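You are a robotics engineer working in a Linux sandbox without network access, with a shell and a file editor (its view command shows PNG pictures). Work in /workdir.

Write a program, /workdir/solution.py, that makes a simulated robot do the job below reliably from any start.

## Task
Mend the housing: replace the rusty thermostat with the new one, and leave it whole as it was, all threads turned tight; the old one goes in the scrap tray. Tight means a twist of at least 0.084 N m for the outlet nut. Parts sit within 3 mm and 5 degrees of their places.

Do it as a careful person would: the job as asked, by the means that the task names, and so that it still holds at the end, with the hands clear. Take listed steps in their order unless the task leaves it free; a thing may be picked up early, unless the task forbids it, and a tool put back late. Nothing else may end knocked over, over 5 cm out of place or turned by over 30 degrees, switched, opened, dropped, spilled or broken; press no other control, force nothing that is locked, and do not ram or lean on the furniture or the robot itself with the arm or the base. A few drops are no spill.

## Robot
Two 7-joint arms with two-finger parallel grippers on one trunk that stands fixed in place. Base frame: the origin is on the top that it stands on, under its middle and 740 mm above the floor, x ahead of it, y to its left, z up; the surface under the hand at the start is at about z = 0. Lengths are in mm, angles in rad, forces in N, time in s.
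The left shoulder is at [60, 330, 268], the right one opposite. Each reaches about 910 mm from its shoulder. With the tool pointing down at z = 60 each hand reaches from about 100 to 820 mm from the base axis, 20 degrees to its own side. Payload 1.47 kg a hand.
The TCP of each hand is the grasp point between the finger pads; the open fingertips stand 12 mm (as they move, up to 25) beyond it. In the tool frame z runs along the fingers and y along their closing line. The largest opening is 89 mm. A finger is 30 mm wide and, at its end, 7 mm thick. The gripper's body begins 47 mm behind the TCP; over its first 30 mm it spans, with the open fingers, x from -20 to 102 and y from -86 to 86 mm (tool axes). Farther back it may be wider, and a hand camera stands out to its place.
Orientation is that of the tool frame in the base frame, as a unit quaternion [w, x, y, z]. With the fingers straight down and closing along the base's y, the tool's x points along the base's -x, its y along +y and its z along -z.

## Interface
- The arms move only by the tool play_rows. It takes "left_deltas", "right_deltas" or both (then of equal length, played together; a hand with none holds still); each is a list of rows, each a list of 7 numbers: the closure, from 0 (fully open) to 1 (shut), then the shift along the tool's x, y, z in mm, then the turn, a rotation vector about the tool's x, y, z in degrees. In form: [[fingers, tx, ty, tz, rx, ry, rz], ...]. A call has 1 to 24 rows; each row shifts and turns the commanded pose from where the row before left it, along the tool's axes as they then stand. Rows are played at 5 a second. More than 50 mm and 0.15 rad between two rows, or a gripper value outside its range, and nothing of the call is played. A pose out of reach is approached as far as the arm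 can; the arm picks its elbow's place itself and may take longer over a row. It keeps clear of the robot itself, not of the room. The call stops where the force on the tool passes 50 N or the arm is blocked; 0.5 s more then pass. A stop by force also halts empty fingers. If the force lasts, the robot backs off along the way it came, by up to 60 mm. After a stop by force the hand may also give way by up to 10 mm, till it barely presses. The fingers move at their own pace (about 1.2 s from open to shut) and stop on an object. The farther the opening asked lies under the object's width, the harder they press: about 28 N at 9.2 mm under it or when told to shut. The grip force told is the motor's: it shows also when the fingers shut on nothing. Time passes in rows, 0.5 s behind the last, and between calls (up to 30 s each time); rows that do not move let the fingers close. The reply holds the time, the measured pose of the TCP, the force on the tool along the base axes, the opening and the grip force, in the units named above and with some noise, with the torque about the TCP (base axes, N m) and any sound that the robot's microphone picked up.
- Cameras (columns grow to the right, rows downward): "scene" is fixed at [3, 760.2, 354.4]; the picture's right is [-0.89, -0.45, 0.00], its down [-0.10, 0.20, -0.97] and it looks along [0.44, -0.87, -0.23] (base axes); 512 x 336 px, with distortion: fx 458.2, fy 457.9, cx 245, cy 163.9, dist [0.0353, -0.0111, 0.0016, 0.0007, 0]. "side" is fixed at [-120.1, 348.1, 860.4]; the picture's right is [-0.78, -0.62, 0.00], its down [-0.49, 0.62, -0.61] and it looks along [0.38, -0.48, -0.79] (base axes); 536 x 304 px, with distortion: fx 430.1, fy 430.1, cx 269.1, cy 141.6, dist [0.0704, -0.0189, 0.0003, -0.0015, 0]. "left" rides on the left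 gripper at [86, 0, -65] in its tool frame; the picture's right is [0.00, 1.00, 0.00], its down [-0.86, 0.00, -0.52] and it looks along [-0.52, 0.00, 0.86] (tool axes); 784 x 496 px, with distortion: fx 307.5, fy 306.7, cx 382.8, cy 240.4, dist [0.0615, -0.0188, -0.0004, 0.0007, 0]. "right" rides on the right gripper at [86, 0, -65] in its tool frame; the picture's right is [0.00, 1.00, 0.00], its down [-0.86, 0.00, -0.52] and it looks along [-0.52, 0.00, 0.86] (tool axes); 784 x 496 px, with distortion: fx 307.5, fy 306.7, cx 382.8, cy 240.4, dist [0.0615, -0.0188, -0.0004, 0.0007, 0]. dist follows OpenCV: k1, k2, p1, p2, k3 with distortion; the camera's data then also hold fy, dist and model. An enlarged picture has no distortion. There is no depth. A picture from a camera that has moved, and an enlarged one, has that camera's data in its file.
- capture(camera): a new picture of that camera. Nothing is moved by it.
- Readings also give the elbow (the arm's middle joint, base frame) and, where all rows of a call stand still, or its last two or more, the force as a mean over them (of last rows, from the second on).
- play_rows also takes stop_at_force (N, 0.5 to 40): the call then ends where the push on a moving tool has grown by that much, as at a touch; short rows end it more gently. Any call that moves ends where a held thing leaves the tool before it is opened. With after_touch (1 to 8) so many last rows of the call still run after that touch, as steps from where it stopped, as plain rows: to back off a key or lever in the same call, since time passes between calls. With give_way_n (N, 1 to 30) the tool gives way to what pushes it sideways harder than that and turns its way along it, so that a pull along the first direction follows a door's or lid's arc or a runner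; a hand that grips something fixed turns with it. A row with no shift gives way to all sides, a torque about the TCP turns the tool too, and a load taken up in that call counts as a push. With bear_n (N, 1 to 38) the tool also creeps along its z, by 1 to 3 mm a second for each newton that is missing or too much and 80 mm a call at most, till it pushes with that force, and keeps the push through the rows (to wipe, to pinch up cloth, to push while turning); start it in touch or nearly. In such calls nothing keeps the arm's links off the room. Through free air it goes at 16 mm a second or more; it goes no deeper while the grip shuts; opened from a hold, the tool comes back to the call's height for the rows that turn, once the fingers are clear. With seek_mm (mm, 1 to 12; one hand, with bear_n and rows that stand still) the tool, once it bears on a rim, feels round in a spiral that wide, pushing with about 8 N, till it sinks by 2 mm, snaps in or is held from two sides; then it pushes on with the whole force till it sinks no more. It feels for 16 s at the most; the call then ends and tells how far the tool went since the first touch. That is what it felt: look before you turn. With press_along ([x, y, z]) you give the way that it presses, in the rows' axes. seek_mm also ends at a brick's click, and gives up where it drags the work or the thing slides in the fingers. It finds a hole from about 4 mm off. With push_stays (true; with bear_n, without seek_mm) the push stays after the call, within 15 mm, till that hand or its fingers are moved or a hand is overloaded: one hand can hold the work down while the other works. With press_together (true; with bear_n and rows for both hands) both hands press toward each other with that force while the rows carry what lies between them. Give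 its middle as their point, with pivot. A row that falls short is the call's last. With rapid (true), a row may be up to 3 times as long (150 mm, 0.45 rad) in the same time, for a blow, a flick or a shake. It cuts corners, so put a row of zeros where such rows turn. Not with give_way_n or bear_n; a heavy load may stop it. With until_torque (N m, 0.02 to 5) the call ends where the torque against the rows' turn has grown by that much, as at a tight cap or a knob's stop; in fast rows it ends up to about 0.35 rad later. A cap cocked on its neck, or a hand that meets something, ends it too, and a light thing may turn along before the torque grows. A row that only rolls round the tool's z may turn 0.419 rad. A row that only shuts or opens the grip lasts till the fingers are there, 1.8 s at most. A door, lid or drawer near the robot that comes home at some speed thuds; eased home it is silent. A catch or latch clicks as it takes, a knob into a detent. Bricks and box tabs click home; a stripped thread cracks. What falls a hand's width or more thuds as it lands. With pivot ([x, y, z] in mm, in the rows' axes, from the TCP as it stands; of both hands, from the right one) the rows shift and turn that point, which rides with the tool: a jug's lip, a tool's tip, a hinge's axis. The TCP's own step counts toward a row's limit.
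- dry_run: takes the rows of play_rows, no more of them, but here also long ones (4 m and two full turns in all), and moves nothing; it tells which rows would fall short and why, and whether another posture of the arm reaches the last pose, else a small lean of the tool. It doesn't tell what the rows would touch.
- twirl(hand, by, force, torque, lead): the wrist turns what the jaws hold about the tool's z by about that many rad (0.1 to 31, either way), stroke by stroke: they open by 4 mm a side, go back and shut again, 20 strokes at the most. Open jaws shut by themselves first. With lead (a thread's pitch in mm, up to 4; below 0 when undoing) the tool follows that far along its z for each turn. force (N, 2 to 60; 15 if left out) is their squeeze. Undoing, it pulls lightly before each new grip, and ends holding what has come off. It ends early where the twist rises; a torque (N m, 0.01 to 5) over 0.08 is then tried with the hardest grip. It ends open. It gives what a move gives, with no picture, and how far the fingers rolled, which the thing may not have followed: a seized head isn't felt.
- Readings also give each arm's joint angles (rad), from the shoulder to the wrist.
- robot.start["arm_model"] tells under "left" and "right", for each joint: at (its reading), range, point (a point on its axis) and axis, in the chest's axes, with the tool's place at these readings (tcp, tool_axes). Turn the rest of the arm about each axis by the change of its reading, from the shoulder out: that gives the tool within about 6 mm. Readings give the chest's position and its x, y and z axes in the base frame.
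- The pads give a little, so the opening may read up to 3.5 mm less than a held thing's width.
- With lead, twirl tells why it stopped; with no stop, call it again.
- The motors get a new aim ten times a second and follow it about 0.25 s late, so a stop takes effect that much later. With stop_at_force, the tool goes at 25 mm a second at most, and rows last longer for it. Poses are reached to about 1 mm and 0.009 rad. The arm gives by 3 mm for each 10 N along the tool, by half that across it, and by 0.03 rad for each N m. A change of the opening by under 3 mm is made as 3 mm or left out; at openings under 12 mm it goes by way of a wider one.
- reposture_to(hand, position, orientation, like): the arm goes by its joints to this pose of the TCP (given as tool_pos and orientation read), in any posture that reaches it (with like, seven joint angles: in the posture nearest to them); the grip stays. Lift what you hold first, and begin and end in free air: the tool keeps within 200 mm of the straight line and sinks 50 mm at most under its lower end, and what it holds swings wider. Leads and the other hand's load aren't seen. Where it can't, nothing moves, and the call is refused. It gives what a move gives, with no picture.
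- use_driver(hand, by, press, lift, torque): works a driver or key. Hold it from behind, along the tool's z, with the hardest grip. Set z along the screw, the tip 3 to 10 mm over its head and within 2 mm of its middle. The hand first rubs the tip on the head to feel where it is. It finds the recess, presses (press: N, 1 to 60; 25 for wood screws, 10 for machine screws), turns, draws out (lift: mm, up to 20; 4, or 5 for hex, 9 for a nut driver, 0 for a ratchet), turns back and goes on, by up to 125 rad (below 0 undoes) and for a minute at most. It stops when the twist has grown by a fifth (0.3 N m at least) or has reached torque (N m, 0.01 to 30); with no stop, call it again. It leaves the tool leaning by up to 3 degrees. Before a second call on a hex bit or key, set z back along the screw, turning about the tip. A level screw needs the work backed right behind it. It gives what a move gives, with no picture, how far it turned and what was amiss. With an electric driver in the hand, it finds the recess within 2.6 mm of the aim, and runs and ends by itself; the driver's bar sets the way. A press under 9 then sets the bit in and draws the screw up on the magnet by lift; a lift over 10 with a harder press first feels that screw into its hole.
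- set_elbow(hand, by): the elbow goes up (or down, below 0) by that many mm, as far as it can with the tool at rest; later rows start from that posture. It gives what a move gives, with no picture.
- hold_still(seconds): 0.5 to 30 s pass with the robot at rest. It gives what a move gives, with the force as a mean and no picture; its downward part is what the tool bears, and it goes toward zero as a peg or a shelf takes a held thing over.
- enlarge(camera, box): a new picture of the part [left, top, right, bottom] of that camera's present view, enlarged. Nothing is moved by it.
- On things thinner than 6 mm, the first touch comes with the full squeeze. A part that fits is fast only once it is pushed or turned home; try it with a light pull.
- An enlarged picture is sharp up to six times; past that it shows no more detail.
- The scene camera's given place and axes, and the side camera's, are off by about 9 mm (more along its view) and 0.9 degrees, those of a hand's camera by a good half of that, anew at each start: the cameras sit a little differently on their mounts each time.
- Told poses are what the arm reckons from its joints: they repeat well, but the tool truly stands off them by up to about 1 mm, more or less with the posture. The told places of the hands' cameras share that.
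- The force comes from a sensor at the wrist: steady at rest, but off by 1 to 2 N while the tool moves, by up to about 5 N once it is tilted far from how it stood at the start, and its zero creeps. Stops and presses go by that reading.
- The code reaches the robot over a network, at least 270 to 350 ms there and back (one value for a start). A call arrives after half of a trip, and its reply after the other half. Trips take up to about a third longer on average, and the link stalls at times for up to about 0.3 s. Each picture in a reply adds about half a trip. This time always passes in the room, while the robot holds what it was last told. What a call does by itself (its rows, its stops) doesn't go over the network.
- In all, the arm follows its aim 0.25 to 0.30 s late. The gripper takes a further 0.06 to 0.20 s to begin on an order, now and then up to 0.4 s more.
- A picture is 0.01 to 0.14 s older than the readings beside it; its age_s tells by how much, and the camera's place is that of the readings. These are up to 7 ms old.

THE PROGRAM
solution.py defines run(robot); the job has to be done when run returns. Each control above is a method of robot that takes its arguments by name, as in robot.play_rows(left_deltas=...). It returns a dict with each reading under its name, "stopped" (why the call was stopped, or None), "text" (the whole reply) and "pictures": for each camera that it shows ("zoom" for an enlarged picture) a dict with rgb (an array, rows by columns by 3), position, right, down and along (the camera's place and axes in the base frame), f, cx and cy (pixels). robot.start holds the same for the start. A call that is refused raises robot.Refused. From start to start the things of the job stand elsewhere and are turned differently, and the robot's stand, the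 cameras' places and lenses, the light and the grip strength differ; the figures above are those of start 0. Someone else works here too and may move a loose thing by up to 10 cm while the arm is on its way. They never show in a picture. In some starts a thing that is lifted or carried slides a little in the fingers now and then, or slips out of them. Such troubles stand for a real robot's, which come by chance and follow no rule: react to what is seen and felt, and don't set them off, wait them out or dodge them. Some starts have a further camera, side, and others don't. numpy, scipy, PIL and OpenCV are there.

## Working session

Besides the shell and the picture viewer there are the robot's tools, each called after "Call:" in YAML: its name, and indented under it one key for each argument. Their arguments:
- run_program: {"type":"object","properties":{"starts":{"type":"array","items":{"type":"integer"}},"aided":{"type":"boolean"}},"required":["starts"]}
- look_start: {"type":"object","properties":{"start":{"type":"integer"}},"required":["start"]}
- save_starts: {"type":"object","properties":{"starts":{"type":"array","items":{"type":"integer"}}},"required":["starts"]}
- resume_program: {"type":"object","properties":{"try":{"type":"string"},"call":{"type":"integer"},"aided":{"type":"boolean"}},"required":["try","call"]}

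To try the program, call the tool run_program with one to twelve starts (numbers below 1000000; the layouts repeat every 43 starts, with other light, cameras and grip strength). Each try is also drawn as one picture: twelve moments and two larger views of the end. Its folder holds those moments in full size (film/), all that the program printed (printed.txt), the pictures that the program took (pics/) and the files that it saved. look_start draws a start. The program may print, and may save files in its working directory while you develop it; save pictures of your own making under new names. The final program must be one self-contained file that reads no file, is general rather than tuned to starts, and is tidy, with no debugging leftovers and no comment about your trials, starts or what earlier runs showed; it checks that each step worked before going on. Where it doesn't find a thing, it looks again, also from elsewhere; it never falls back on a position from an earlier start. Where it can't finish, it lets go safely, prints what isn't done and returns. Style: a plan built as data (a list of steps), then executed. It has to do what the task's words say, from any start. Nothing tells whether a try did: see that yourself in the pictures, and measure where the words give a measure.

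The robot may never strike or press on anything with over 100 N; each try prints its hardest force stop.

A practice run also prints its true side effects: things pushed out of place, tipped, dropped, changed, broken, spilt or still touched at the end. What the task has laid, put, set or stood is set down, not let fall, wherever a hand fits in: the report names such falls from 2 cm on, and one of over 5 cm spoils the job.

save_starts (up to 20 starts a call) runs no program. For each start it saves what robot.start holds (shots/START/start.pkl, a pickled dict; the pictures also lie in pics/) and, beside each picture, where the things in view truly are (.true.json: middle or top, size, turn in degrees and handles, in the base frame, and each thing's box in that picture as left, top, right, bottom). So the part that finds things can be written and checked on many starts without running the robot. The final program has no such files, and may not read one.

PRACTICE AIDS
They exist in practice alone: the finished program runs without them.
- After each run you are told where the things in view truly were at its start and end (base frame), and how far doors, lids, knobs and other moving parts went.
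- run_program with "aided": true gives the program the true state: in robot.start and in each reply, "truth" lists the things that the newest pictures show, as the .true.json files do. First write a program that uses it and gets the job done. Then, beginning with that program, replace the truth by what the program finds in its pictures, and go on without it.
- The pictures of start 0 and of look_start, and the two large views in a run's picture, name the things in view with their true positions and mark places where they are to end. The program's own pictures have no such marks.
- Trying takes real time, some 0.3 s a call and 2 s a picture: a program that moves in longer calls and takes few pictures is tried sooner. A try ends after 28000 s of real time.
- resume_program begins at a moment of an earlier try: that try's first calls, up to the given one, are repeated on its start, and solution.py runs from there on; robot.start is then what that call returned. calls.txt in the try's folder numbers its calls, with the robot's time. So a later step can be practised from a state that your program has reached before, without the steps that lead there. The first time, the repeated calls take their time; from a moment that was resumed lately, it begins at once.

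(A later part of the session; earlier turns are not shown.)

Call:
run_program:
  starts: [20,31,22,16,50,53,55,61,64,67,69,73]
  aided: true

```text
start 20: the program ran to its end; ended at 924 s after 386 calls; force stops 0; side effects: none; picture: runs/033_start20/film.png
truly, at the start (base frame, mm): new thermostat middle [461.0, -125.0, 22.0], turned 21.0 degrees; outlet gasket middle [550.0, 18.0, 64.0], turned 0.0 degrees; water outlet middle [550.0, 46.0, 102.0], turned 0.0 degrees; outlet nut middle [501.0, 30.0, 90.0], turned 0.0 degrees; outlet nut middle [599.0, 30.0, 90.0], turned 0.0 degrees; scrap tray top [870.0, 60.0, 4.0], turned 0.0 degrees; spares board middle [365.0, -90.0, 17.0], turned -1.0 degrees; thermostat leaflet middle [660.0, 304.0, 133.0], turned 10.0 degrees; thermostat housing middle [550.0, 26.0, 49.0], turned 0.0 degrees
truly, at the end (base frame, mm): new thermostat middle [549.0, 30.0, 56.0], turned 1.0 degrees; outlet gasket middle [549.0, 17.0, 64.0], turned 0.0 degrees; water outlet middle [549.0, 45.0, 101.0], turned 0.0 degrees; outlet nut middle [500.0, 29.0, 90.0], turned 160.0 degrees; outlet nut middle [598.0, 29.0, 90.0], turned -20.0 degrees; rusty thermostat middle [839.0, 24.0, 25.0], turned 25.0 degrees; scrap tray top [870.0, 60.0, 4.0], turned 0.0 degrees; thermostat housing middle [549.0, 25.0, 49.0], turned 0.0 degrees; spares board middle [365.0, -90.0, 17.0], turned -1.0 degrees; thermostat leaflet middle [660.0, 304.0, 133.0], turned 10.0 degrees; scrap tray middle [870.0, 60.0, 15.0], turned 0.0 degrees
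SLIDE first nut [ 0.18  0.06 -2.39] [-0.32  0.35 -0.17]
END 923.8 386 pics 86 cpu 55.082620417

start 31: the program ran to its end; ended at 1057 s after 454 calls; force stops 0; side effects: none; picture: runs/033_start31/film.png
truly, at the start (base frame, mm): new thermostat middle [263.0, 97.0, 22.0], turned -63.0 degrees; outlet gasket middle [450.0, 18.0, 64.0], turned 0.0 degrees; water outlet middle [450.0, 46.0, 102.0], turned 0.0 degrees; outlet nut middle [401.0, 30.0, 90.0], turned 0.0 degrees; outlet nut middle [499.0, 30.0, 90.0], turned 0.0 degrees; scrap tray top [770.0, 60.0, 4.0], turned 0.0 degrees; thermostat leaflet middle [485.0, 303.0, 133.0], turned -8.0 degrees; thermostat housing middle [450.0, 26.0, 49.0], turned 0.0 degrees; spares board middle [149.0, 121.0, 17.0], turned 17.0 degrees
truly, at the end (base frame, mm): new thermostat middle [452.0, 30.0, 56.0], turned -1.0 degrees; outlet gasket middle [451.0, 18.0, 64.0], turned -1.0 degrees; water outlet middle [451.0, 46.0, 101.0], turned -1.0 degrees; outlet nut middle [402.0, 31.0, 90.0], turned 152.0 degrees; outlet nut middle [500.0, 29.0, 90.0], turned 48.0 degrees; rusty thermostat middle [736.0, 24.0, 25.0], turned 29.0 degrees; scrap tray top [770.0, 60.0, 4.0], turned 0.0 degrees; thermostat housing middle [451.0, 26.0, 49.0], turned -1.0 degrees; thermostat leaflet middle [485.0, 303.0, 133.0], turned -8.0 degrees; spares board middle [149.0, 121.0, 17.0], turned 17.0 degrees; scrap tray middle [770.0, 60.0, 15.0], turned 0.0 degrees
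setback (find the new thermostat and stand it up): the right arm fell short of its goal
setback (find the new thermostat and stand it up): the right arm fell short of its goal
setback (find the new thermostat and stand it up): the right arm fell short of its goal
setback (find the new thermostat and stand it up): the right arm fell short of its goal
END 1057.2 454 pics 102 cpu 69.698655308

start 22: the program ran to its end; ended at 915 s after 390 calls; force stops 0; side effects: none; picture: runs/033_start22/film.png
truly, at the start (base frame, mm): new thermostat middle [248.0, 257.0, 21.0], turned -79.0 degrees; outlet gasket middle [550.0, 18.0, 64.0], turned 0.0 degrees; water outlet middle [550.0, 46.0, 102.0], turned 0.0 degrees; outlet nut middle [501.0, 30.0, 90.0], turned 0.0 degrees; outlet nut middle [599.0, 30.0, 90.0], turned 0.0 degrees; scrap tray top [870.0, 60.0, 4.0], turned 0.0 degrees; thermostat leaflet middle [521.0, 279.0, 133.0], turned -8.0 degrees; spares board middle [260.0, 40.0, 17.0], turned 0.0 degrees; thermostat housing middle [550.0, 26.0, 49.0], turned 0.0 degrees
truly, at the end (base frame, mm): new thermostat middle [549.0, 28.0, 56.0], turned -179.0 degrees; outlet gasket middle [550.0, 17.0, 64.0], turned 0.0 degrees; water outlet middle [549.0, 44.0, 101.0], turned 0.0 degrees; outlet nut middle [500.0, 29.0, 90.0], turned 145.0 degrees; outlet nut middle [598.0, 29.0, 90.0], turned 39.0 degrees; rusty thermostat middle [837.0, 25.0, 25.0], turned 25.0 degrees; scrap tray top [870.0, 60.0, 4.0], turned 0.0 degrees; thermostat housing middle [549.0, 25.0, 49.0], turned 0.0 degrees; thermostat leaflet middle [525.0, 281.0, 133.0], turned -8.0 degrees; spares board middle [260.0, 40.0, 17.0], turned 0.0 degrees; scrap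 tray middle [870.0, 60.0, 15.0], turned 0.0 degrees
setback (seat the new thermostat): the fingers met something on the way to the new thermostat
setback (seat the new thermostat): the fingers met something on the way to the new thermostat
END 914.9 390 pics 89 cpu 52.35020994

start 16: the program ran to its end; ended at 866 s after 359 calls; force stops 0; side effects: none; picture: runs/033_start16/film.png
truly, at the start (base frame, mm): new thermostat middle [523.0, -101.0, 21.0], turned 18.0 degrees; outlet gasket middle [550.0, 18.0, 64.0], turned 0.0 degrees; water outlet middle [550.0, 46.0, 102.0], turned 0.0 degrees; outlet nut middle [501.0, 30.0, 90.0], turned 0.0 degrees; outlet nut middle [599.0, 30.0, 90.0], turned 0.0 degrees; scrap tray top [870.0, 60.0, 4.0], turned 0.0 degrees; thermostat leaflet middle [459.0, 297.0, 133.0], turned -17.0 degrees; thermostat housing middle [550.0, 26.0, 49.0], turned 0.0 degrees; spares board middle [260.0, 40.0, 17.0], turned 0.0 degrees
truly, at the end (base frame, mm): new thermostat middle [550.0, 29.0, 56.0], turned 0.0 degrees; outlet gasket middle [550.0, 18.0, 64.0], turned 1.0 degrees; water outlet middle [550.0, 46.0, 101.0], turned 0.0 degrees; outlet nut middle [501.0, 29.0, 90.0], turned 80.0 degrees; outlet nut middle [599.0, 31.0, 90.0], turned 101.0 degrees; rusty thermostat middle [839.0, 25.0, 25.0], turned 25.0 degrees; scrap tray top [870.0, 60.0, 4.0], turned 0.0 degrees; thermostat housing middle [550.0, 26.0, 49.0], turned 1.0 degrees; thermostat leaflet middle [459.0, 297.0, 133.0], turned -17.0 degrees; spares board middle [260.0, 40.0, 17.0], turned 0.0 degrees; scrap tray middle [870.0, 60.0, 15.0], turned 0.0 degrees
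setback (screw on the first nut): the first nut is not where it was
END 866.1 359 pics 83 cpu 49.204338022

start 50: the program ran to its end; ended at 457 s after 182 calls; force stops 0; side effects: none; picture: runs/033_start50/film.png
truly, at the start (base frame, mm): new thermostat middle [231.0, 227.0, 21.0], turned -70.0 degrees; outlet gasket middle [550.0, 18.0, 64.0], turned 0.0 degrees; water outlet middle [550.0, 46.0, 102.0], turned 0.0 degrees; outlet nut middle [501.0, 30.0, 90.0], turned 0.0 degrees; outlet nut middle [599.0, 30.0, 90.0], turned 0.0 degrees; scrap tray top [870.0, 60.0, 4.0], turned 0.0 degrees; thermostat housing middle [550.0, 26.0, 49.0], turned 0.0 degrees; thermostat leaflet middle [660.0, 253.0, 133.0], turned 1.0 degrees; spares board middle [260.0, 40.0, 17.0], turned 0.0 degrees
truly, at the end (base frame, mm): new thermostat middle [231.0, 227.0, 21.0], turned -70.0 degrees; outlet gasket middle [394.0, -75.0, 2.0], turned -30.0 degrees; water outlet middle [535.0, -154.0, 37.0], turned 105.0 degrees; outlet nut middle [404.0, 71.0, 5.0], turned -120.0 degrees; outlet nut middle [365.0, 135.0, 5.0], turned 164.0 degrees; rusty thermostat middle [405.0, -195.0, 21.0], turned 24.0 degrees; scrap tray top [870.0, 60.0, 4.0], turned 0.0 degrees; thermostat housing middle [549.0, 26.0, 49.0], turned 0.0 degrees; thermostat leaflet middle [660.0, 253.0, 133.0], turned 1.0 degrees; spares board middle [260.0, 40.0, 17.0], turned 0.0 degrees; scrap tray middle [870.0, 60.0, 15.0], turned 0.0 degrees
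setback (take the hand away): the right arm fell short of its goal
setback (take the hand away): the right arm fell short of its goal
setback (take the hand away): the right arm fell short of its goal
NOT DONE: put the rusty thermostat in the scrap tray; seat the new thermostat; put the gasket back; put the outlet back;
END 457.3 182 pics 33 cpu 32.283335688

start 53: the program ran to its end; ended at 894 s after 359 calls; force stops 0; side effects: none; picture: runs/033_start53/film.png
truly, at the start (base frame, mm): new thermostat middle [348.0, 63.0, 21.0], turned -158.0 degrees; outlet gasket middle [500.0, 18.0, 64.0], turned 0.0 degrees; water outlet middle [500.0, 46.0, 102.0], turned 0.0 degrees; outlet nut middle [451.0, 30.0, 90.0], turned 0.0 degrees; outlet nut middle [549.0, 30.0, 90.0], turned 0.0 degrees; scrap tray top [820.0, 60.0, 4.0], turned 0.0 degrees; thermostat leaflet middle [502.0, 293.0, 133.0], turned -10.0 degrees; thermostat housing middle [500.0, 26.0, 49.0], turned 0.0 degrees; spares board middle [210.0, 40.0, 17.0], turned 0.0 degrees
truly, at the end (base frame, mm): new thermostat middle [500.0, 30.0, 56.0], turned 179.0 degrees; outlet gasket middle [501.0, 18.0, 64.0], turned 0.0 degrees; water outlet middle [487.0, -152.0, 38.0], turned 105.0 degrees; outlet nut middle [611.0, -75.0, 5.0], turned 165.0 degrees; outlet nut middle [405.0, 141.0, 5.0], turned -104.0 degrees; rusty thermostat middle [805.0, 47.0, 25.0], turned 27.0 degrees; scrap tray top [820.0, 60.0, 4.0], turned 0.0 degrees; thermostat housing middle [500.0, 26.0, 49.0], turned 0.0 degrees; spares board middle [210.0, 40.0, 17.0], turned 0.0 degrees; thermostat leaflet middle [502.0, 293.0, 133.0], turned -10.0 degrees
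setback (put the outlet back): the outlet is nowhere to be seen
setback (put the outlet back): the outlet is nowhere to be seen
setback (put the outlet back): the outlet is nowhere to be seen
NOT DONE: put the outlet back; screw on the first nut; screw on the second nut; check that the first nut is still tight
END 893.8 359 pics 115 cpu 74.981742687

start 55: the program ran to its end; ended at 671 s after 252 calls; force stops 0; side effects: none; picture: runs/033_start55/film.png
truly, at the start (base frame, mm): new thermostat middle [340.0, 107.0, 21.0], turned 100.0 degrees; outlet gasket middle [500.0, 18.0, 64.0], turned 0.0 degrees; water outlet middle [500.0, 46.0, 102.0], turned 0.0 degrees; outlet nut middle [451.0, 30.0, 90.0], turned 0.0 degrees; outlet nut middle [549.0, 30.0, 90.0], turned 0.0 degrees; scrap tray top [820.0, 60.0, 4.0], turned 0.0 degrees; thermostat leaflet middle [480.0, 331.0, 133.0], turned 1.0 degrees; spares board middle [210.0, 40.0, 17.0], turned 0.0 degrees; thermostat housing middle [500.0, 26.0, 49.0], turned 0.0 degrees
truly, at the end (base frame, mm): new thermostat middle [340.0, 107.0, 21.0], turned 100.0 degrees; outlet gasket middle [501.0, 19.0, 64.0], turned 0.0 degrees; water outlet middle [533.0, -200.0, 26.0], turned 0.0 degrees; outlet nut middle [605.0, -79.0, 5.0], turned 165.0 degrees; outlet nut middle [420.0, 156.0, 5.0], turned -118.0 degrees; rusty thermostat middle [500.0, 30.0, 56.0], turned 0.0 degrees; scrap tray top [820.0, 60.0, 4.0], turned 0.0 degrees; thermostat housing middle [500.0, 26.0, 49.0], turned 0.0 degrees; spares board middle [210.0, 40.0, 17.0], turned 0.0 degrees; thermostat leaflet middle [480.0, 331.0, 133.0], turned 1.0 degrees
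setback (take off the outlet): the outlet is nowhere to be seen
setback (take off the outlet): the outlet is nowhere to be seen
setback (take off the outlet): the outlet is nowhere to be seen
NOT DONE: take off the outlet; take off the gasket; put the rusty thermostat in the scrap tray; seat the new thermostat;
END 671.2 252 pics 83 cpu 63.1002578

start 61: the program ran to its end; ended at 888 s after 361 calls; force stops 0; side effects: none; picture: runs/033_start61/film.png
truly, at the start (base frame, mm): new thermostat middle [333.0, 200.0, 21.0], turned 25.0 degrees; outlet gasket middle [218.0, 50.0, 64.0], turned -90.0 degrees; water outlet middle [246.0, 50.0, 102.0], turned -90.0 degrees; outlet nut middle [230.0, 99.0, 90.0], turned -90.0 degrees; outlet nut middle [230.0, 1.0, 90.0], turned -90.0 degrees; scrap tray top [260.0, -270.0, 4.0], turned -90.0 degrees; thermostat leaflet middle [535.0, 8.0, 133.0], turned -89.0 degrees; spares board middle [240.0, 340.0, 17.0], turned -90.0 degrees; scrap tray middle [260.0, -270.0, 15.0], turned -90.0 degrees; thermostat housing middle [226.0, 50.0, 49.0], turned -90.0 degrees
truly, at the end (base frame, mm): new thermostat middle [229.0, 50.0, 56.0], turned 90.0 degrees; outlet gasket middle [217.0, 50.0, 64.0], turned -90.0 degrees; water outlet middle [245.0, 50.0, 101.0], turned -90.0 degrees; outlet nut middle [229.0, 99.0, 90.0], turned -116.0 degrees; outlet nut middle [229.0, 1.0, 90.0], turned 65.0 degrees; rusty thermostat middle [244.0, -255.0, 25.0], turned -72.0 degrees; scrap tray top [260.0, -270.0, 4.0], turned -90.0 degrees; thermostat housing middle [225.0, 50.0, 49.0], turned -90.0 degrees; spares board middle [240.0, 340.0, 17.0], turned -90.0 degrees; thermostat leaflet middle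 [535.0, 8.0, 133.0], turned -89.0 degrees; scrap tray middle [260.0, -270.0, 15.0], turned -90.0 degrees
END 887.7 361 pics 78 cpu 43.845143383

start 64: the program ran to its end; ended at 862 s after 358 calls; force stops 0; side effects: none; picture: runs/033_start64/film.png
truly, at the start (base frame, mm): new thermostat middle [414.0, -62.0, 21.0], turned -105.0 degrees; outlet gasket middle [550.0, 18.0, 64.0], turned 0.0 degrees; water outlet middle [550.0, 46.0, 102.0], turned 0.0 degrees; outlet nut middle [501.0, 30.0, 90.0], turned 0.0 degrees; outlet nut middle [599.0, 30.0, 90.0], turned 0.0 degrees; scrap tray top [870.0, 60.0, 4.0], turned 0.0 degrees; thermostat housing middle [550.0, 26.0, 49.0], turned 0.0 degrees; spares board middle [260.0, 40.0, 17.0], turned 0.0 degrees; thermostat leaflet middle [636.0, 326.0, 133.0], turned 2.0 degrees
truly, at the end (base frame, mm): new thermostat middle [550.0, 29.0, 56.0], turned 179.0 degrees; outlet gasket middle [550.0, 17.0, 64.0], turned 0.0 degrees; water outlet middle [550.0, 44.0, 101.0], turned 0.0 degrees; outlet nut middle [501.0, 29.0, 90.0], turned 92.0 degrees; outlet nut middle [599.0, 29.0, 90.0], turned 29.0 degrees; rusty thermostat middle [838.0, 30.0, 25.0], turned 25.0 degrees; scrap tray top [870.0, 60.0, 4.0], turned 0.0 degrees; thermostat housing middle [550.0, 25.0, 49.0], turned 0.0 degrees; spares board middle [260.0, 40.0, 17.0], turned 0.0 degrees; thermostat leaflet middle [636.0, 326.0, 133.0], turned 2.0 degrees; scrap tray middle [870.0, 60.0, 15.0], turned 0.0 degrees
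END 862.3 358 pics 80 cpu 51.974435067

start 67: the program ran to its end; ended at 896 s after 367 calls; force stops 0; side effects: none; picture: runs/033_start67/film.png
truly, at the start (base frame, mm): new thermostat middle [295.0, 139.0, 21.0], turned 92.0 degrees; outlet gasket middle [450.0, 18.0, 64.0], turned 0.0 degrees; water outlet middle [450.0, 46.0, 102.0], turned 0.0 degrees; outlet nut middle [401.0, 30.0, 90.0], turned 0.0 degrees; outlet nut middle [499.0, 30.0, 90.0], turned 0.0 degrees; scrap tray top [770.0, 60.0, 4.0], turned 0.0 degrees; thermostat housing middle [450.0, 26.0, 49.0], turned 0.0 degrees; thermostat leaflet middle [496.0, 339.0, 133.0], turned 3.0 degrees; spares board middle [160.0, 40.0, 17.0], turned 0.0 degrees
truly, at the end (base frame, mm): new thermostat middle [450.0, 30.0, 56.0], turned 2.0 degrees; outlet gasket middle [450.0, 18.0, 64.0], turned 0.0 degrees; water outlet middle [450.0, 46.0, 101.0], turned 0.0 degrees; outlet nut middle [400.0, 30.0, 90.0], turned -145.0 degrees; outlet nut middle [498.0, 30.0, 90.0], turned -23.0 degrees; rusty thermostat middle [763.0, 44.0, 25.0], turned 28.0 degrees; scrap tray top [770.0, 60.0, 4.0], turned 0.0 degrees; thermostat housing middle [449.0, 26.0, 49.0], turned 0.0 degrees; spares board middle [160.0, 40.0, 17.0], turned 0.0 degrees; thermostat leaflet middle [496.0, 339.0, 133.0], turned 3.0 degrees; scrap tray middle [770.0, 60.0, 15.0], turned 0.0 degrees
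setback (screw on the first nut): the first nut is not where it was
END 895.7 367 pics 83 cpu 46.879146279

start 69: the program ran to its end; ended at 865 s after 350 calls; force stops 0; side effects: none; picture: runs/033_start69/film.png
truly, at the start (base frame, mm): new thermostat middle [325.0, 88.0, 21.0], turned 39.0 degrees; outlet gasket middle [450.0, 18.0, 64.0], turned 0.0 degrees; water outlet middle [450.0, 46.0, 102.0], turned 0.0 degrees; outlet nut middle [401.0, 30.0, 90.0], turned 0.0 degrees; outlet nut middle [499.0, 30.0, 90.0], turned 0.0 degrees; scrap tray top [770.0, 60.0, 4.0], turned 0.0 degrees; thermostat leaflet middle [466.0, 312.0, 133.0], turned -10.0 degrees; thermostat housing middle [450.0, 26.0, 49.0], turned 0.0 degrees; spares board middle [160.0, 40.0, 17.0], turned 0.0 degrees
truly, at the end (base frame, mm): new thermostat middle [448.0, 28.0, 56.0], turned -1.0 degrees; outlet gasket middle [448.0, 15.0, 64.0], turned -2.0 degrees; water outlet middle [448.0, 43.0, 101.0], turned -2.0 degrees; outlet nut middle [399.0, 29.0, 90.0], turned 94.0 degrees; outlet nut middle [497.0, 26.0, 90.0], turned -22.0 degrees; rusty thermostat middle [739.0, 27.0, 25.0], turned 29.0 degrees; scrap tray top [770.0, 60.0, 4.0], turned 0.0 degrees; thermostat housing middle [448.0, 23.0, 49.0], turned -2.0 degrees; thermostat leaflet middle [466.0, 312.0, 133.0], turned -10.0 degrees; spares board middle [160.0, 40.0, 17.0], turned 0.0 degrees
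END 865.2 350 pics 79 cpu 46.64659904

start 73: the program ran to its end; ended at 648 s after 262 calls; force stops 0; side effects: none; picture: runs/033_start73/film.png
truly, at the start (base frame, mm): new thermostat middle [332.0, 224.0, 21.0], turned 135.0 degrees; outlet gasket middle [218.0, 50.0, 64.0], turned -90.0 degrees; water outlet middle [246.0, 50.0, 102.0], turned -90.0 degrees; outlet nut middle [230.0, 99.0, 90.0], turned -90.0 degrees; outlet nut middle [230.0, 1.0, 90.0], turned -90.0 degrees; scrap tray top [260.0, -270.0, 4.0], turned -90.0 degrees; thermostat leaflet middle [535.0, 73.0, 133.0], turned -90.0 degrees; spares board middle [240.0, 340.0, 17.0], turned -90.0 degrees; scrap tray middle [260.0, -270.0, 15.0], turned -90.0 degrees; thermostat housing middle [226.0, 50.0, 49.0], turned -90.0 degrees
truly, at the end (base frame, mm): new thermostat middle [230.0, 50.0, 56.0], turned 89.0 degrees; outlet gasket middle [274.0, -97.0, 14.0], turned 101.0 degrees; water outlet middle [346.0, -69.0, 37.0], turned 27.0 degrees; outlet nut middle [360.0, 124.0, 5.0], turned 164.0 degrees; outlet nut middle [240.0, 199.0, 5.0], turned 149.0 degrees; rusty thermostat middle [244.0, -255.0, 25.0], turned -72.0 degrees; scrap tray top [260.0, -270.0, 4.0], turned -90.0 degrees; thermostat housing middle [226.0, 50.0, 49.0], turned -90.0 degrees; scrap tray middle [260.0, -270.0, 15.0], turned -90.0 degrees; thermostat leaflet middle [535.0, 73.0, 133.0], turned -90.0 degrees
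setback (put the gasket back): the gasket is not where it was
setback (put the gasket back): the gasket is not where it was
setback (put the gasket back): the gasket is not where it was
NOT DONE: put the gasket back; put the outlet back; screw on the first nut; screw on the second nut; check that the firs
END 647.6 262 pics 67 cpu 35.151602878
```

```bash
cd /workdir && cat lg.sh lc.sh; grep -n "setback\|STEP\|SLIDE" runs/033_start50/log.txt | cut -c1-150; grep -n "setback" -B12 runs/033_start50/log.txt | cut -c1-230 | head -70
```

```text
# usage: sh lg.sh run start [from-step [to-step]]
awk -v a="${3:-0}" -v b="${4:-99}" '/^=== STEP/{s=$3} s>=a && s<=b' runs/$1_start$2/log.txt | sed -e 's/ \(left\|right\) joints allow.*//' -e 's/told-cmd \[[^]]*\] //' -e 's/move<travel<go/go/' 
# usage: sh lc.sh run start from to keep-regex  -> compact log; keep-regex = truth names to keep
sh lg.sh $1 $2 $3 $4 | grep -v set_elbow | K="${5:-zzz}" python3 -c "
import sys,re,os
for l in sys.stdin:
    l=l.rstrip()
    l=re.sub(r'<([a-z]+ [a-z]+) (\[[^>]*)>',lambda m:'<'+m.group(1).split()[-1]+m.group(2).replace('.0','').replace(',','')+'>' if re.search(os.environ['K'],m.group(1)) else '',l)
    l=re.sub(r' Tz \S+| q3,7 \S+ \S+|look err \[[^]]*\]| moved .*|stopped in row.*','',l)
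    l=re.sub(r'^ *([\d.]+ #\d+) \w ([a-z_]+(<[a-z_]+)?)\S*',r'\1 \2',l); l=re.sub(' +',' ',l)
    sys.stdout.write(l.replace(' sup ',' ').replace(' fit ',' | ') if l.startswith(' fit') else '\n'+l[:150])
"
echo
1:=== STEP 0 find the housing after call 0 t 0.0 cpu 1
54:=== STEP 1 choose the arm after call 8 t 19.1 cpu 14
57:=== STEP 2 calibrate the hand camera after call 9 t 25.1 cpu 14
100:=== STEP 3 find the new thermostat and stand it up after call 17 t 47.7 cpu 22
110:=== STEP 4 take off the first nut after call 19 t 53.8 cpu 24
153:setback (take off the first nut): the first nut has slipped out of the fingers
163:=== STEP 5 take off the second nut after call 47 t 152.5 cpu 26
218:=== STEP 6 take off the outlet after call 78 t 254.9 cpu 28
257:=== STEP 7 take off the gasket after call 104 t 324.2 cpu 30
275:SLIDE gasket [ 0.24  1.16 -2.87] [-4.56 -0.06 -0.33]
287:=== STEP 8 put the rusty thermostat in the scrap tray after call 123 t 361.3 cpu 31
312:SLIDE rusty thermostat [ 0.12  0.01 10.17] [-0.33  0.65  0.11]
316:setback (put the rusty thermostat in the scrap tray): something is in the way of the rusty thermostat
323:SLIDE rusty thermostat [  0.24   0.02 -10.17] [ 0.17 -0.4   0.29]
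330:setback (put the rusty thermostat in the scrap tray): the right arm fell short of its goal
333:setback (put the rusty thermostat in the scrap tray): the right arm fell short of its goal
336:setback (put the rusty thermostat in the scrap tray): the right arm fell short of its goal
339:setback (put the rusty thermostat in the scrap tray): the right arm fell short of its goal
342:setback (put the rusty thermostat in the scrap tray): the right arm fell short of its goal
345:setback (put the rusty thermostat in the scrap tray): the right arm fell short of its goal
348:setback (put the rusty thermostat in the scrap tray): the right arm fell short of its goal
349:=== STEP 15 take the hand away after call 166 t 439.1 cpu 32
352:setback (take the hand away): the right arm fell short of its goal
355:setback (take the hand away): the right arm fell short of its goal
358:setback (take the hand away): the right arm fell short of its goal
361:setback (take the hand away): the right arm fell short of its goal
364:setback (take the hand away): the right arm fell short of its goal
367:setback (take the hand away): the right arm fell short of its goal
370:setback (take the hand away): the right arm fell short of its goal
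373:setback (take the hand away): the right arm fell short of its goal
141-  86.8 #30 r unscrew<<module>             [501.1 29.6 114.0 y-30.1 t0.1] told-cmd [-0.4  -0.06 -0.35] F [-0.3, -0.1, 0.5] Tz 0.0 w 12.8 q3,7 17 -104
142-  94.3 #31 r unscrew<<module>             [501.1 29.6 114.8 y-30.1 t0.1] told-cmd [-0.09 -0.26 -0.55] F [0.0, 0.2, -0.1] Tz 0.01 w 13.2 q3,7 16 -105
143- 100.7 #32 r unscrew<<module>             [501.1 29.6 115.6 y-30.1 t0.1] told-cmd [-0.39 -0.16  0.25] F [0.5, 0.6, 0.0] Tz 0.01 w 12.8 q3,7 17 -104
144- 107.3 #33 r unscrew<<module>             [501.1 29.6 116.4 y-30.1 t0.1] told-cmd [ 0.11 -0.46  0.65] F [0.3, -2.0, 0.3] Tz 0.01 w 12.8 q3,7 18 -104
145- 113.9 #34 r unscrew<<module>             [501.1 29.6 117.2 y-30.1 t0.1] told-cmd [ 0.12 -0.37  1.25] F [-0.4, 0.1, 0.4] Tz -0.02 w 13.2 q3,7 17 -104
146- 121.4 #35 r unscrew<<module>             [501.1 29.6 118.0 y-30.1 t0.1] told-cmd [-0.18 -0.27  0.75] F [-0.8, -0.9, 2.3] Tz 0.01 w 12.8 q3,7 18 -104
147- 127.8 #36 r unscrew<<module>             [501.1 29.6 118.8 y-30.1 t0.1] told-cmd [ 0.12 -0.47  0.05] F [0.9, -2.0, 0.2] Tz -0.02 w 12.8 q3,7 17 -104
148- 134.0 #37 r unscrew<<module>             [501.1 29.6 119.6 y-30.1 t0.1] told-cmd [ 0.53 -0.07 -0.35] F [0.0, 0.2, 0.1] Tz -0.01 w 12.8 q3,7 18 -104
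149- 135.9 #38 r feel<unscrew                 [501.1 29.6 126.6 y-30.1 t0.1] told-cmd [-0.25 -0.09 -0.25] F [0.1, 0.2, -0.3] Tz 0.0 w 12.8 q3,7 19 -104
150- 137.3 #39 r feel<lift<unscrew            [501.0 29.6 136.6 y-30.1 t0.1] told-cmd [-0.11 -0.41 -0.45] F [0.1, -0.1, -0.1] Tz -0.01 w 12.8 q3,7 19 -104
151- 139.8 #40 r move<travel<go<set_down<put_away<lay_asi [405.1 70.0 121.5 y-30.1 t0.1] told-cmd [-0.67 -0.09 -0.05] F [0.0, 0.0, -0.4] Tz -0.01 w 12.8 q3,7 20 -95
152- 141.9 #41 r feel<travel<go<set_down<put_away<lay_asi [405.0 70.1 86.3 y-30.1 t0.1] told-cmd [ 0.27 -0.21 -0.05] F [0.1, 0.2, 0.1] Tz -0.01 w 0.0 q3,7 19 -93 stopped in row 5 (right hand): the held thing left the tool; the com
153:setback (take off the first nut): the first nut has slipped out of the fingers
--
304- 385.1 #135 r move<travel<go<scrap         [831.4 21.4 158.9 y-155.6 t138.0] told-cmd [ 0.45 -0.31  1.23] F [1.2, 1.1, -0.1] Tz -0.02 w 12.0 q3,7 17 12
305- 387.9 #136 r feel<travel<go<scrap         [831.4 21.3 108.9 y-155.6 t138.0] told-cmd [ 0.17 -0.14  0.71] F [1.3, 1.4, 0.1] Tz -0.05 w 12.0 q3,7 15 13
306-       #137 look err [-0.1  -0.22  0.66 -0.26 -0.13  0.04] <new thermostat [231.0, 227.0, 21.0] -70.0 0> <outlet gasket [394.0, -75.0, 2.0] -30.0 0> <water outlet [535.0, -154.0, 37.0] 105.0 0> <outlet nut [404.0, 71.0, 5.0] -
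307-           fit model [871.4 58.5 -0.9 y-0.3 t0.1] sup 0.97 moved [-0.29  0.64 -0.94]
308- 389.9 #138 r move<travel<go<set_down<scrap [831.4 21.4 158.9 y-155.6 t138.0] told-cmd [ 0.23 -0.53  0.29] F [1.3, 1.3, 0.3] Tz -0.05 w 12.0 q3,7 17 12
309- 392.7 #139 r feel<travel<go<set_down<scrap [831.4 21.4 108.9 y-155.6 t138.0] told-cmd [-0.01 -0.1   0.41] F [1.4, 1.3, 0.1] Tz -0.04 w 12.0 q3,7 15 13
310-       #140 look err [-0.33 -0.33  0.78  0.02  0.06  0.05] <new thermostat [231.0, 227.0, 21.0] -70.0 0> <outlet gasket [394.0, -75.0, 2.0] -30.0 0> <water outlet [535.0, -154.0, 37.0] 105.0 0> <outlet nut [404.0, 71.0, 5.0] -
311-           fit model [837.0 24.2 59.3 y-155.4 t0.9] sup 0.56 moved [-0.08 -0.11 10.17]
312-SLIDE rusty thermostat [ 0.12  0.01 10.17] [-0.33  0.65  0.11]
313- 394.5 #141 r move<set_down<scrap          [831.9 21.9 95.8 y-155.7 t138.6] told-cmd [ 0.65 -0.13  1.  ] F [1.2, 1.0, 0.0] Tz -0.02 w 12.0 q3,7 14 13
314- 396.7 #142 r feel<set_down<scrap          [831.9 21.9 67.8 y-155.7 t138.6] told-cmd [ 0.42 -0.44  0.19] F [1.3, 1.1, 0.1] Tz -0.04 w 12.0 q3,7 14 13
315- 398.6 #143 r feel<set_down<scrap          [831.9 21.9 64.4 y-155.7 t138.6] told-cmd [ 0.53 -0.65  0.19] F [1.6, 1.2, 1.1] Tz -0.03 w 12.0 q3,7 13 13 stopped in row 5 (right hand): the force on the tool changed by as much as w
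316:setback (put the rusty thermostat in the scrap tray): something is in the way of the rusty thermostat
--
318- 406.9 #145 r move<travel<go<set_down<put_away<free_ha [399.4 -197.2 144.8 y-155.7 t138.6] told-cmd [0.07 0.22 0.06] F [1.1, 1.2, 0.3] Tz -0.05 w 12.0 q3,7 -21 -44
319- 408.0 #146 set_elbow {'hand': 'right', 'by': 150} -> {'tool_pos': [400.0, -196.4, 144.6], 'elbow': [35.0, -404.1, 554.9], 'wrist_torque': [-0.18, 0.19, -0.04], 'gripper_width': 12.0} right hand out of reach, approached as far
320- 410.9 #147 r feel<travel<go<set_down<put_away<free_ha [399.4 -197.2 94.8 y-155.7 t138.6] told-cmd [ 0.29 -0.71  0.28] F [1.4, 1.0, 0.1] Tz -0.02 w 12.0 q3,7 -65 -13
321-       #148 look err [ 0.27 -0.7   0.81  0.04  0.15 -0.3 ] <new thermostat [231.0, 227.0, 21.0] -70.0 0> <outlet gasket [394.0, -75.0, 2.0] -30.0 0> <water outlet [535.0, -154.0, 37.0] 105.0 0> <outlet nut [404.0, 71.0, 5.0] -
322-           fit model [405.3 -195.6 34.8 y-155.6 t0.5] sup 0.79 moved [ -0.22  -0.12 -10.17]
323-SLIDE rusty thermostat [  0.24   0.02 -10.17] [ 0.17 -0.4   0.29]
324- 412.5 #149 r move<set_down<put_away<free_hand<recover [399.3 -197.4 101.9 y-156.0 t138.2] told-cmd [-0.53 -0.2   0.36] F [1.0, 1.1, 0.0] Tz -0.03 w 12.0 q3,7 -59 -18
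325- 414.9 #150 r feel<set_down<put_away<free_hand<recover [399.3 -197.4 74.0 y-156.0 t138.2] told-cmd [0.29 0.2  0.34] F [1.7, 1.5, -0.1] Tz -0.05 w 12.0 q3,7 -69 21
326- 417.8 #151 r feel<set_down<put_away<free_hand<recover [399.3 -197.4 60.2 y-156.0 t138.2] told-cmd [ 0.08 -0.43  0.33] F [1.4, 0.8, 1.2] Tz -0.03 w 12.0 q3,7 -61 25 stopped in row 10 (right hand): the force on the tool changed
327- 419.2 #152 r grip<back_off<let_go<set_down<put_away<f [399.3 -197.4 60.2 y-156.0 t138.2] told-cmd [ 0.08 -0.33  0.23] F [1.4, 1.1, 1.0] Tz -0.02 w 30.0 q3,7 -61 25
328- 420.7 #153 r move<back_off<let_go<set_down<put_away<f [399.3 -197.4 105.2 y-156.0 t138.2] told-cmd [-0.45  0.41  0.6 ] F [1.1, 1.3, 0.5] Tz -0.06 w 30.0 q3,7 -117 26
329- 423.9 #154 r move<travel<go<locate<recover [548.8 30.1 205.0 y-155.9 t0.0] told-cmd [-21.01 -31.67  -0.58] F [0.4, 0.1, -0.2] Tz -0.01 w 30.0 q3,7 -72 175 right hand out of reach, approached as far as the arm can: row 10 (row
330:setback (put the rusty thermostat in the scrap tray): the right arm fell short of its goal
331- 425.1 #155 r grip<free_hand<recover       [527.8 -1.6 204.4 y-156.3 t5.9] told-cmd [0.1 0.4 0.4] F [0.2, 0.3, -0.4] Tz -0.01 w 42.0 q3,7 -72 175
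332- 426.4 #156 r move<travel<go<locate<recover [548.8 30.1 205.0 y-156.3 t0.0] told-cmd [-20.92 -31.01   0.15] F [0.3, 0.3, -0.1] Tz -0.02 w 42.0 q3,7 -72 175 right hand out of reach, approached as far as the arm can: row 2 (row 
333:setback (put the rusty thermostat in the scrap tray): the right arm fell short of its goal
334- 427.6 #157 r grip<free_hand<recover       [527.9 -0.9 205.1 y-156.1 t6.0] told-cmd [ 0.  -0.1 -0.1] F [0.3, 0.2, -0.1] Tz -0.01 w 54.0 q3,7 -72 175
335- 428.8 #158 r move<travel<go<locate<recover [548.8 30.1 205.0 y-156.1 t0.1] told-cmd [-21.64 -30.38   0.08] F [0.2, 0.3, 0.0] Tz 0.0 w 54.0 q3,7 -72 175 right hand out of reach, approached as far as the arm can: row 2 (row 2: 
336:setback (put the rusty thermostat in the scrap tray): the right arm fell short of its goal
337- 430.3 #159 r grip<free_hand<recover       [527.2 -0.3 205.1 y-156.1 t6.0] told-cmd [ 0.   0.  -0.2] F [0.2, 0.4, -0.2] Tz 0.0 w 66.0 q3,7 -72 175
338- 431.6 #160 r move<travel<go<locate<recover [548.8 30.1 205.0 y-156.1 t0.1] told-cmd [-21.64 -30.42  -0.07] F [0.2, 0.3, -0.2] Tz 0.0 w 66.0 q3,7 -72 175 right hand out of reach, approached as far as the arm can: row 2 (row 2:
339:setback (put the rusty thermostat in the scrap tray): the right arm fell short of its goal
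340- 433.0 #161 r grip<free_hand<recover       [527.2 -0.3 204.9 y-155.6 t5.9] told-cmd [ 0.   0.  -0.1] F [0.1, 0.3, 0.0] Tz 0.0 w 78.0 q3,7 -72 175
341- 434.3 #162 r move<travel<go<locate<recover [548.8 30.0 205.0 y-155.6 t0.0] told-cmd [-21.96 -29.24  -1.62] F [0.3, 0.3, -0.1] Tz 0.0 w 78.0 q3,7 -72 175 right hand out of reach, approached as far as the arm can: row 2 (row 2:
342:setback (put the rusty thermostat in the scrap tray): the right arm fell short of its goal
343- 435.5 #163 r grip<free_hand<recover       [526.9 0.8 203.4 y-155.6 t5.9] told-cmd [ 0.1 -0.1  0.1] F [-0.1, 0.3, 0.0] Tz 0.0 w 88.8 q3,7 -72 174
344- 436.8 #164 r move<travel<go<locate<recover [548.8 30.1 205.0 y-155.6 t0.0] told-cmd [-21.87 -29.48   0.48] F [0.1, 0.1, -0.3] Tz 0.0 w 88.8 q3,7 -72 175 right hand out of reach, approached as far as the arm can: row 2 (row 2:
345:setback (put the rusty thermostat in the scrap tray): the right arm fell short of its goal
346- 437.8 #165 r grip<free_hand<recover       [527.0 0.6 205.5 y-155.7 t5.9] told-cmd [0. 0. 0.] F [0.1, 0.1, -0.1] Tz 0.0 w 88.8 q3,7 -72 175
347- 439.1 #166 r move<travel<go<locate<recover [548.8 30.1 205.0 y-155.7 t0.0] told-cmd [-21.83 -29.48   0.46] F [0.1, 0.1, 0.0] Tz -0.01 w 88.8 q3,7 -72 175 right hand out of reach, approached as far as the arm can: row 2 (row 2
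348:setback (put the rusty thermostat in the scrap tray): the right arm fell short of its goal
349-=== STEP 15 take the hand away after call 166 t 439.1 cpu 32
350- 440.1 #167 r grip<free_hand<withdraw      [527.0 0.6 205.5 y-155.7 t5.9] told-cmd [ 0.  -0.1  0. ] F [0.0, 0.3, -0.2] Tz -0.01 w 88.8 q3,7 -72 175
351- 441.2 #168 r move<withdraw                [526.9 0.6 260.0 y-155.7 t5.9] told-cmd [ -1.78  -0.79 -46.7 ] F [0.2, 0.4, 0.0] Tz -0.02 w 88.8 q3,7 -73 175 right hand out of reach, approached as far as the arm can: row 1 (row 1: 
352:setback (take the hand away): the right arm fell short of its goal
353- 442.2 #169 r grip<free_hand<recover       [525.2 -0.2 213.3 y-155.7 t5.9] told-cmd [-0.1 -0.1 -0.1] F [0.1, 0.3, -0.1] Tz -0.01 w 88.8 q3,7 -73 175
354- 443.5 #170 r move<travel<go<locate<recover [548.8 30.0 205.0 y-155.7 t0.0] told-cmd [-23.72 -30.35   8.35] F [0.3, 0.3, -0.1] Tz -0.01 w 88.8 q3,7 -73 175 right hand out of reach, approached as far as the arm can: row 2 (row 
355:setback (take the hand away): the right arm fell short of its goal
356- 444.5 #171 r grip<free_hand<recover       [525.1 -0.3 213.3 y-155.7 t5.9] told-cmd [0. 0. 0.] F [0.1, 0.3, -0.2] Tz 0.0 w 88.8 q3,7 -73 175
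357- 445.8 #172 r move<travel<go<locate<recover [548.8 30.1 205.0 y-155.7 t0.0] told-cmd [-23.66 -30.4    7.08] F [0.2, 0.3, -0.3] Tz -0.01 w 88.8 q3,7 -73 175 right hand out of reach, approached as far as the arm can: row 2 (row 
358:setback (take the hand away): the right arm fell short of its goal
359- 446.8 #173 r grip<free_hand<recover       [525.2 -0.3 212.1 y-155.7 t5.9] told-cmd [0.  0.  0.1] F [0.1, 0.4, -0.1] Tz 0.0 w 88.8 q3,7 -73 175
```

```bash
cd /workdir && sh lg.sh 033 31 3 3 | sed -e 's/<[a-z]* [a-z]* \[[^>]*>//g' | cut -c1-260 | head -70; sed -n 318,330p runs/033_start50/log.txt | cut -c150-700
```

```text
=== STEP 3 find the new thermostat and stand it up after call 12 t 39.4 cpu 20
  45.2 #13 r go<locate<stand_up [261.0 100.3 205.0 y115.0 t0.1] F [0.3, -0.1, -0.1] Tz 0.0 w 88.8 q3,7 -12 130
       #14 look err [-0.08  0.02 -0.51  0.11 -0.   -0.04]      
           fit model [265.6 100.4 -1.7 y32.4 t0.0] sup 0.47 moved [ 0.16  0.52 -0.07]
           fit model [256.5 104.2 -1.8 y69.5 t0.1] sup 0.41 moved [ 1.52 -0.57 -0.49]
           fit model [256.9 90.5 -1.4 y17.7 t0.0] sup 0.37 moved [0.17 1.06 0.06]
           fit model [265.8 99.6 -2.1 y20.9 t0.1] sup 0.75 moved [-0.09  0.09 -0.3 ]
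           fit model [252.2 105.8 0.4 y126.8 t0.0] sup 0.42 moved [-0.71  0.1   0.1 ]
           fit model [261.1 108.8 -0.2 y60.6 t0.1] sup 0.36 moved [ 1.13  0.36 -0.05]
  49.9 #15 r go<locate<grasp<stand_up [265.8 99.6 205.0 y114.9 t0.1] F [0.3, 0.0, 0.0] Tz 0.0 w 72.0 q3,7 -12 129
       #16 look err [ 0.39  0.35  0.36 -0.14 -0.14 -0.05]      
           fit model [265.9 99.6 -2.2 y20.6 t0.0] sup 0.76 moved [-0.08 -0.01 -0.41]
           fit model [253.7 102.7 -0.4 y-174.5 t0.1] sup 0.45 moved [-0.2   0.1   0.09]
           fit model [266.8 90.7 0.2 y-88.6 t0.0] sup 0.49 moved [-0.33 -0.44 -0.17]
  55.4 #17 r go<grasp<stand_up [271.1 101.5 131.6 y-159.4 t25.0] F [0.4, 0.2, -0.2] Tz 0.01 w 72.0 q3,7 -12 27
  58.3 #18 r feel<travel<go<grasp<stand_up [271.0 101.5 81.6 y-159.4 t25.0] F [0.4, -0.1, -0.2] Tz -0.01 w 72.0 q3,7 -11 25
       #19 look err [ 0.21  0.38 -0.04  0.02  0.08 -0.07]      
           fit fallen new thermostat [266.0 99.2 -0.6 y23.1 t0.0] sup 0.97 moved [ 0.09 -0.36 -0.65]
  59.9 #20 r move<grasp<stand_up          [271.1 101.4 73.6 y-156.9 t25.0] F [0.4, 0.4, -0.5] Tz 0.01 w 72.0 q3,7 -10 23
  62.8 #21 r feel<grasp<stand_up          [271.1 101.4 36.5 y-157.0 t25.0] F [0.4, 0.2, 0.2] Tz 0.0 w 72.0 q3,7 -11 21
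  65.0 #22 r grip<grasp<stand_up          [271.1 101.4 36.5 y-157.0 t25.0] F [0.3, 0.2, 0.4] Tz 0.0 w 52.8 q3,7 -11 21
  67.3 #23 r feel<lift<stand_up           [271.0 101.4 61.6 y-157.0 t25.0] F [0.4, 0.1, -0.7] Tz -0.01 w 52.8 q3,7 -12 22
  71.2 #24 r go<set_down<stand_up [293.6 -80.1 130.5 y-141.9 t141.0] F [0.3, -0.2, -0.4] Tz 0.01 w 52.8 q3,7 21 47
  72.3 #25 set_elbow {'hand': 'right', 'by': 150} -> {'tool_pos': [293.4, -80.3, 130.6], 'elbow': [-45.0, -341.9, 545.9], 'wrist_torque': [0.07, -0.02, 0.02], 'gripper_width': 52.8} right hand out of reach, approached as far as the arm can: row 1
  73.8 #26 r feel<travel<go<set_down<stand_up [293.6 -80.1 80.4 y-141.9 t141.0] F [0.1, -0.2, -0.7] Tz 0.01 w 52.8 q3,7 28 45 right hand out of reach, approached as far as the arm can: row 2 (row 2: the arm would meet the robot's body; short by 8.0 mm and 
       #27 look err [ 0.06  0.32 42.6   0.01 -0.04  0.01]      
           fit model [317.7 -61.0 101.8 y37.8 t64.2] sup 1.00 moved [ 0.25  0.31 -0.41]
  75.6 #28 r move<set_down<stand_up       [293.4 -80.3 78.0 y-141.5 t141.1] F [-0.1, -0.2, -0.5] Tz 0.0 w 52.8 q3,7 28 45 right hand out of reach, approached as far as the arm can: row 1 (row 1: the arm would meet the robot's body; short by 23.0 mm and
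setback (find the new thermostat and stand it up): the right arm fell short of its goal
  77.2 #29 r feel<free_hand<recover       [293.9 -80.0 180.0 y-141.8 t140.9] F [0.1, -0.3, -0.7] Tz 0.01 w 52.8 q3,7 14 48
  81.5 #30 r go<set_down<put_away<free_ha [605.7 -74.2 132.0 y-171.3 t25.1] F [1.0, 0.4, 0.1] Tz 0.01 w 52.8 q3,7 -28 6
  84.4 #31 r feel<travel<go<set_down<put_away<free_ha [605.7 -74.2 82.1 y-171.3 t25.1] F [0.1, 0.5, -0.5] Tz 0.03 w 52.8 q3,7 -28 5
       #32 look err [-0.24 -0.39 -0.45  0.    0.14 -0.28]      
           fit model [599.4 -75.7 1.8 y7.3 t1.0] sup 0.98 moved [-0.26 -0.03 -0.2 ]
  86.9 #33 r move<set_down<put_away<free_hand<recover [606.7 -74.0 79.1 y-171.0 t26.3] F [0.4, 0.7, -0.8] Tz 0.04 w 52.8 q3,7 -27 6
  89.9 #34 r feel<set_down<put_away<free_hand<recover [606.7 -74.0 51.2 y-171.0 t26.3] F [0.5, 0.4, -0.8] Tz 0.03 w 52.8 q3,7 -26 6
  92.9 #35 r feel<set_down<put_away<free_hand<recover [606.7 -74.0 35.8 y-171.0 t26.3] F [0.3, 0.2, 0.5] Tz 0.01 w 52.8 q3,7 -26 6 stopped in row 10 (right hand): the force on the tool changed by as much as was asked; the commanded pose now lies on the row's l
  94.4 #36 r grip<back_off<let_go<set_down<put_away<f [606.7 -74.0 35.8 y-171.0 t26.3] F [0.2, 0.3, 0.1] Tz 0.02 w 71.6 q3,7 -26 6
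  95.9 #37 r move<back_off<let_go<set_down<put_away<f [606.8 -74.0 80.8 y-171.0 t26.3] F [0.4, 0.0, -0.5] Tz -0.01 w 71.6 q3,7 -25 7
  97.3 #38 r go<locate<recover [450.2 30.3 205.0 y-171.0 t0.0] F [0.8, 0.3, -0.2] Tz 0.01 w 71.6 q3,7 -23 10 right hand out of reach, approached as far as the arm can: row 2 (row 2: the arm is stretched; short by 25.0 mm and 0.0 rad)
setback (find the new thermostat and stand it up): the right arm fell short of its goal
  98.8 #39 r grip<free_hand<recover       [604.8 -76.2 130.9 y-171.2 t26.2] F [0.7, 0.4, -0.1] Tz 0.01 w 83.6 q3,7 -23 10
 100.5 #40 r feel<free_hand<recover       [604.8 -76.2 176.7 y-171.2 t26.2] F [0.4, 0.3, -0.2] Tz 0.01 w 83.6 q3,7 -22 11 right hand out of reach, approached as far as the arm can: row 4 (row 4: the arm is stretched; short by 4.0 mm and 0.0 rad)
 103.3 #41 r go<locate<recover [450.2 30.3 205.0 y-171.2 t0.0] F [0.2, -0.1, -0.2] Tz 0.0 w 83.6 q3,7 -28 28
setback (find the new thermostat and stand it up): the right arm fell short of its goal
 104.5 #42 r grip<free_hand<recover       [448.6 30.0 169.5 y-171.3 t0.3] F [0.1, -0.2, 0.1] Tz -0.01 w 88.8 q3,7 -28 28
 106.0 #43 r feel<free_hand<recover       [448.6 30.0 180.0 y-171.3 t0.3] F [0.3, 0.0, 0.0] Tz -0.01 w 88.8 q3,7 -28 28
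 107.1 #44 r go<locate<recover [450.2 30.3 205.1 y-171.3 t0.1] F [0.2, 0.0, -0.2] Tz -0.01 w 88.8 q3,7 -28 29
       #45 look err [ 0.01 -0.04  0.78 -0.18  0.01 -0.03]      
           fit model [450.0 30.2 0.1 y-0.5 t0.1] sup 0.88 moved [-0.24 -0.05  0.06]
 110.2 #46 r go<locate<stand_up<recover [265.8 99.6 205.0 y-171.1 t0.1] F [0.1, 0.1, -0.2] Tz 0.0 w 88.8 q3,7 -16 55
       #47 look err [-0.14 -0.67 -0.41 -0.37 -0.1  -0.03]      
           fit model [395.3 67.1 -0.1 y159.4 t0.0] sup 0.00 moved [0. 0. 0.]
           fit model [257.4 97.4 0.3 y20.8 t0.0] sup 0.08 moved [-8.39 -2.17  0.27]
 113.5 #48 r go<locate<stand_up<recover [265.8 99.6 300.0 y-115.6 t0.0] F [0.5, -0.3, -0.2] Tz -0.01 w 88.8 q3,7 -14 0
       #49 look err [-1.06 -0.39 -0.02  0.06 -0.25  0.1 ]      
           fit model [68.9 270.0 0.9 y-17.5 t0.0] sup 0.15 moved [-0.02 -0.91 -0.19]
           fit model [86.3 291.2 -0.8 y107.8 t0.0] sup 0.14 moved [-0.16  0.1   0.15]
           fit model [104.3 302.3 0.3 y40.1 t0.0] sup 0.18 moved [-0.25  0.46  0.27]
           fit model [75.1 272.5 -1.0 y80.5 t0.0] sup 0.37 moved [ 0.04 -0.02 -0.11]
           fit model [93.1 298.1 0.7 y129.0 t0.0] sup 0.42 moved [ 0.27  0.06 -0.14]
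           fit model [101.3 300.0 2.1 y172.7 t0.0] sup 0.32 moved [-0.29  0.04  0.14]
           fit model [263.8 100.0 0.0 y21.0 t0.0] sup 0.00 moved [-2.05  0.46  0.02]
 120.5 #50 r go<locate<stand_up<recover [450.1 30.2 340.0 y112.7 t0.0] F [0.1, -0.2, 0.1] Tz -0.01 w 88.8 q3,7 -24 107
       #51 look err [-0.44  0.14  0.6  -0.12 -0.07  0.11]      
 125.2 #52 r go<locate<stand_up<recover [450.0 30.2 340.0 y-137.2 t0.0] F [0.3, -0.3, 0.1] Tz -0.02 w 88.8 q3,7 -16 -2
       #53 look err [-0.75  0.91  0.14 -0.24 -0.37  0.19]      
           fit model [598.8 -74.5 -1.6 y88.2 t0.0] sup 0.51 moved [ 0.22 -0.06 -0.16]
           fit model [89.5 262.2 -2.1 y159.0 t0.0] sup 0.22 moved [ 0.43 -0.   -0.53]
           fit model [593.0 -81.6 -2.0 y39.7 t0.0] sup 0.41 moved [ 0.99 -0.44  0.38]
0 q3,7 -21 -44
19, -0.04], 'gripper_width': 12.0} right hand out of reach, approached as far as the arm can: row 1
2.0 q3,7 -65 -13
<water outlet [535.0, -154.0, 37.0] 105.0 0> <outlet nut [404.0, 71.0, 5.0] -120.0 0> <outlet nut [365.0, 135.0, 5.0] 164.0 0> <rusty thermostat [406.0, -195.0, 56.0] 24.0 1> <thermostat housing [549.0, 26.0, 49.0] 0.0 0>


12.0 q3,7 -59 -18
0 q3,7 -69 21
2.0 q3,7 -61 25 stopped in row 10 (right hand): the force on the tool changed by as much as was asked; the commanded pose now lies on the row's li
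0.0 q3,7 -61 25
30.0 q3,7 -117 26
72 175 right hand out of reach, approached as far as the arm can: row 10 (row 10: joint 6, 7 at its end (1 is at the shoulder); short by 
```

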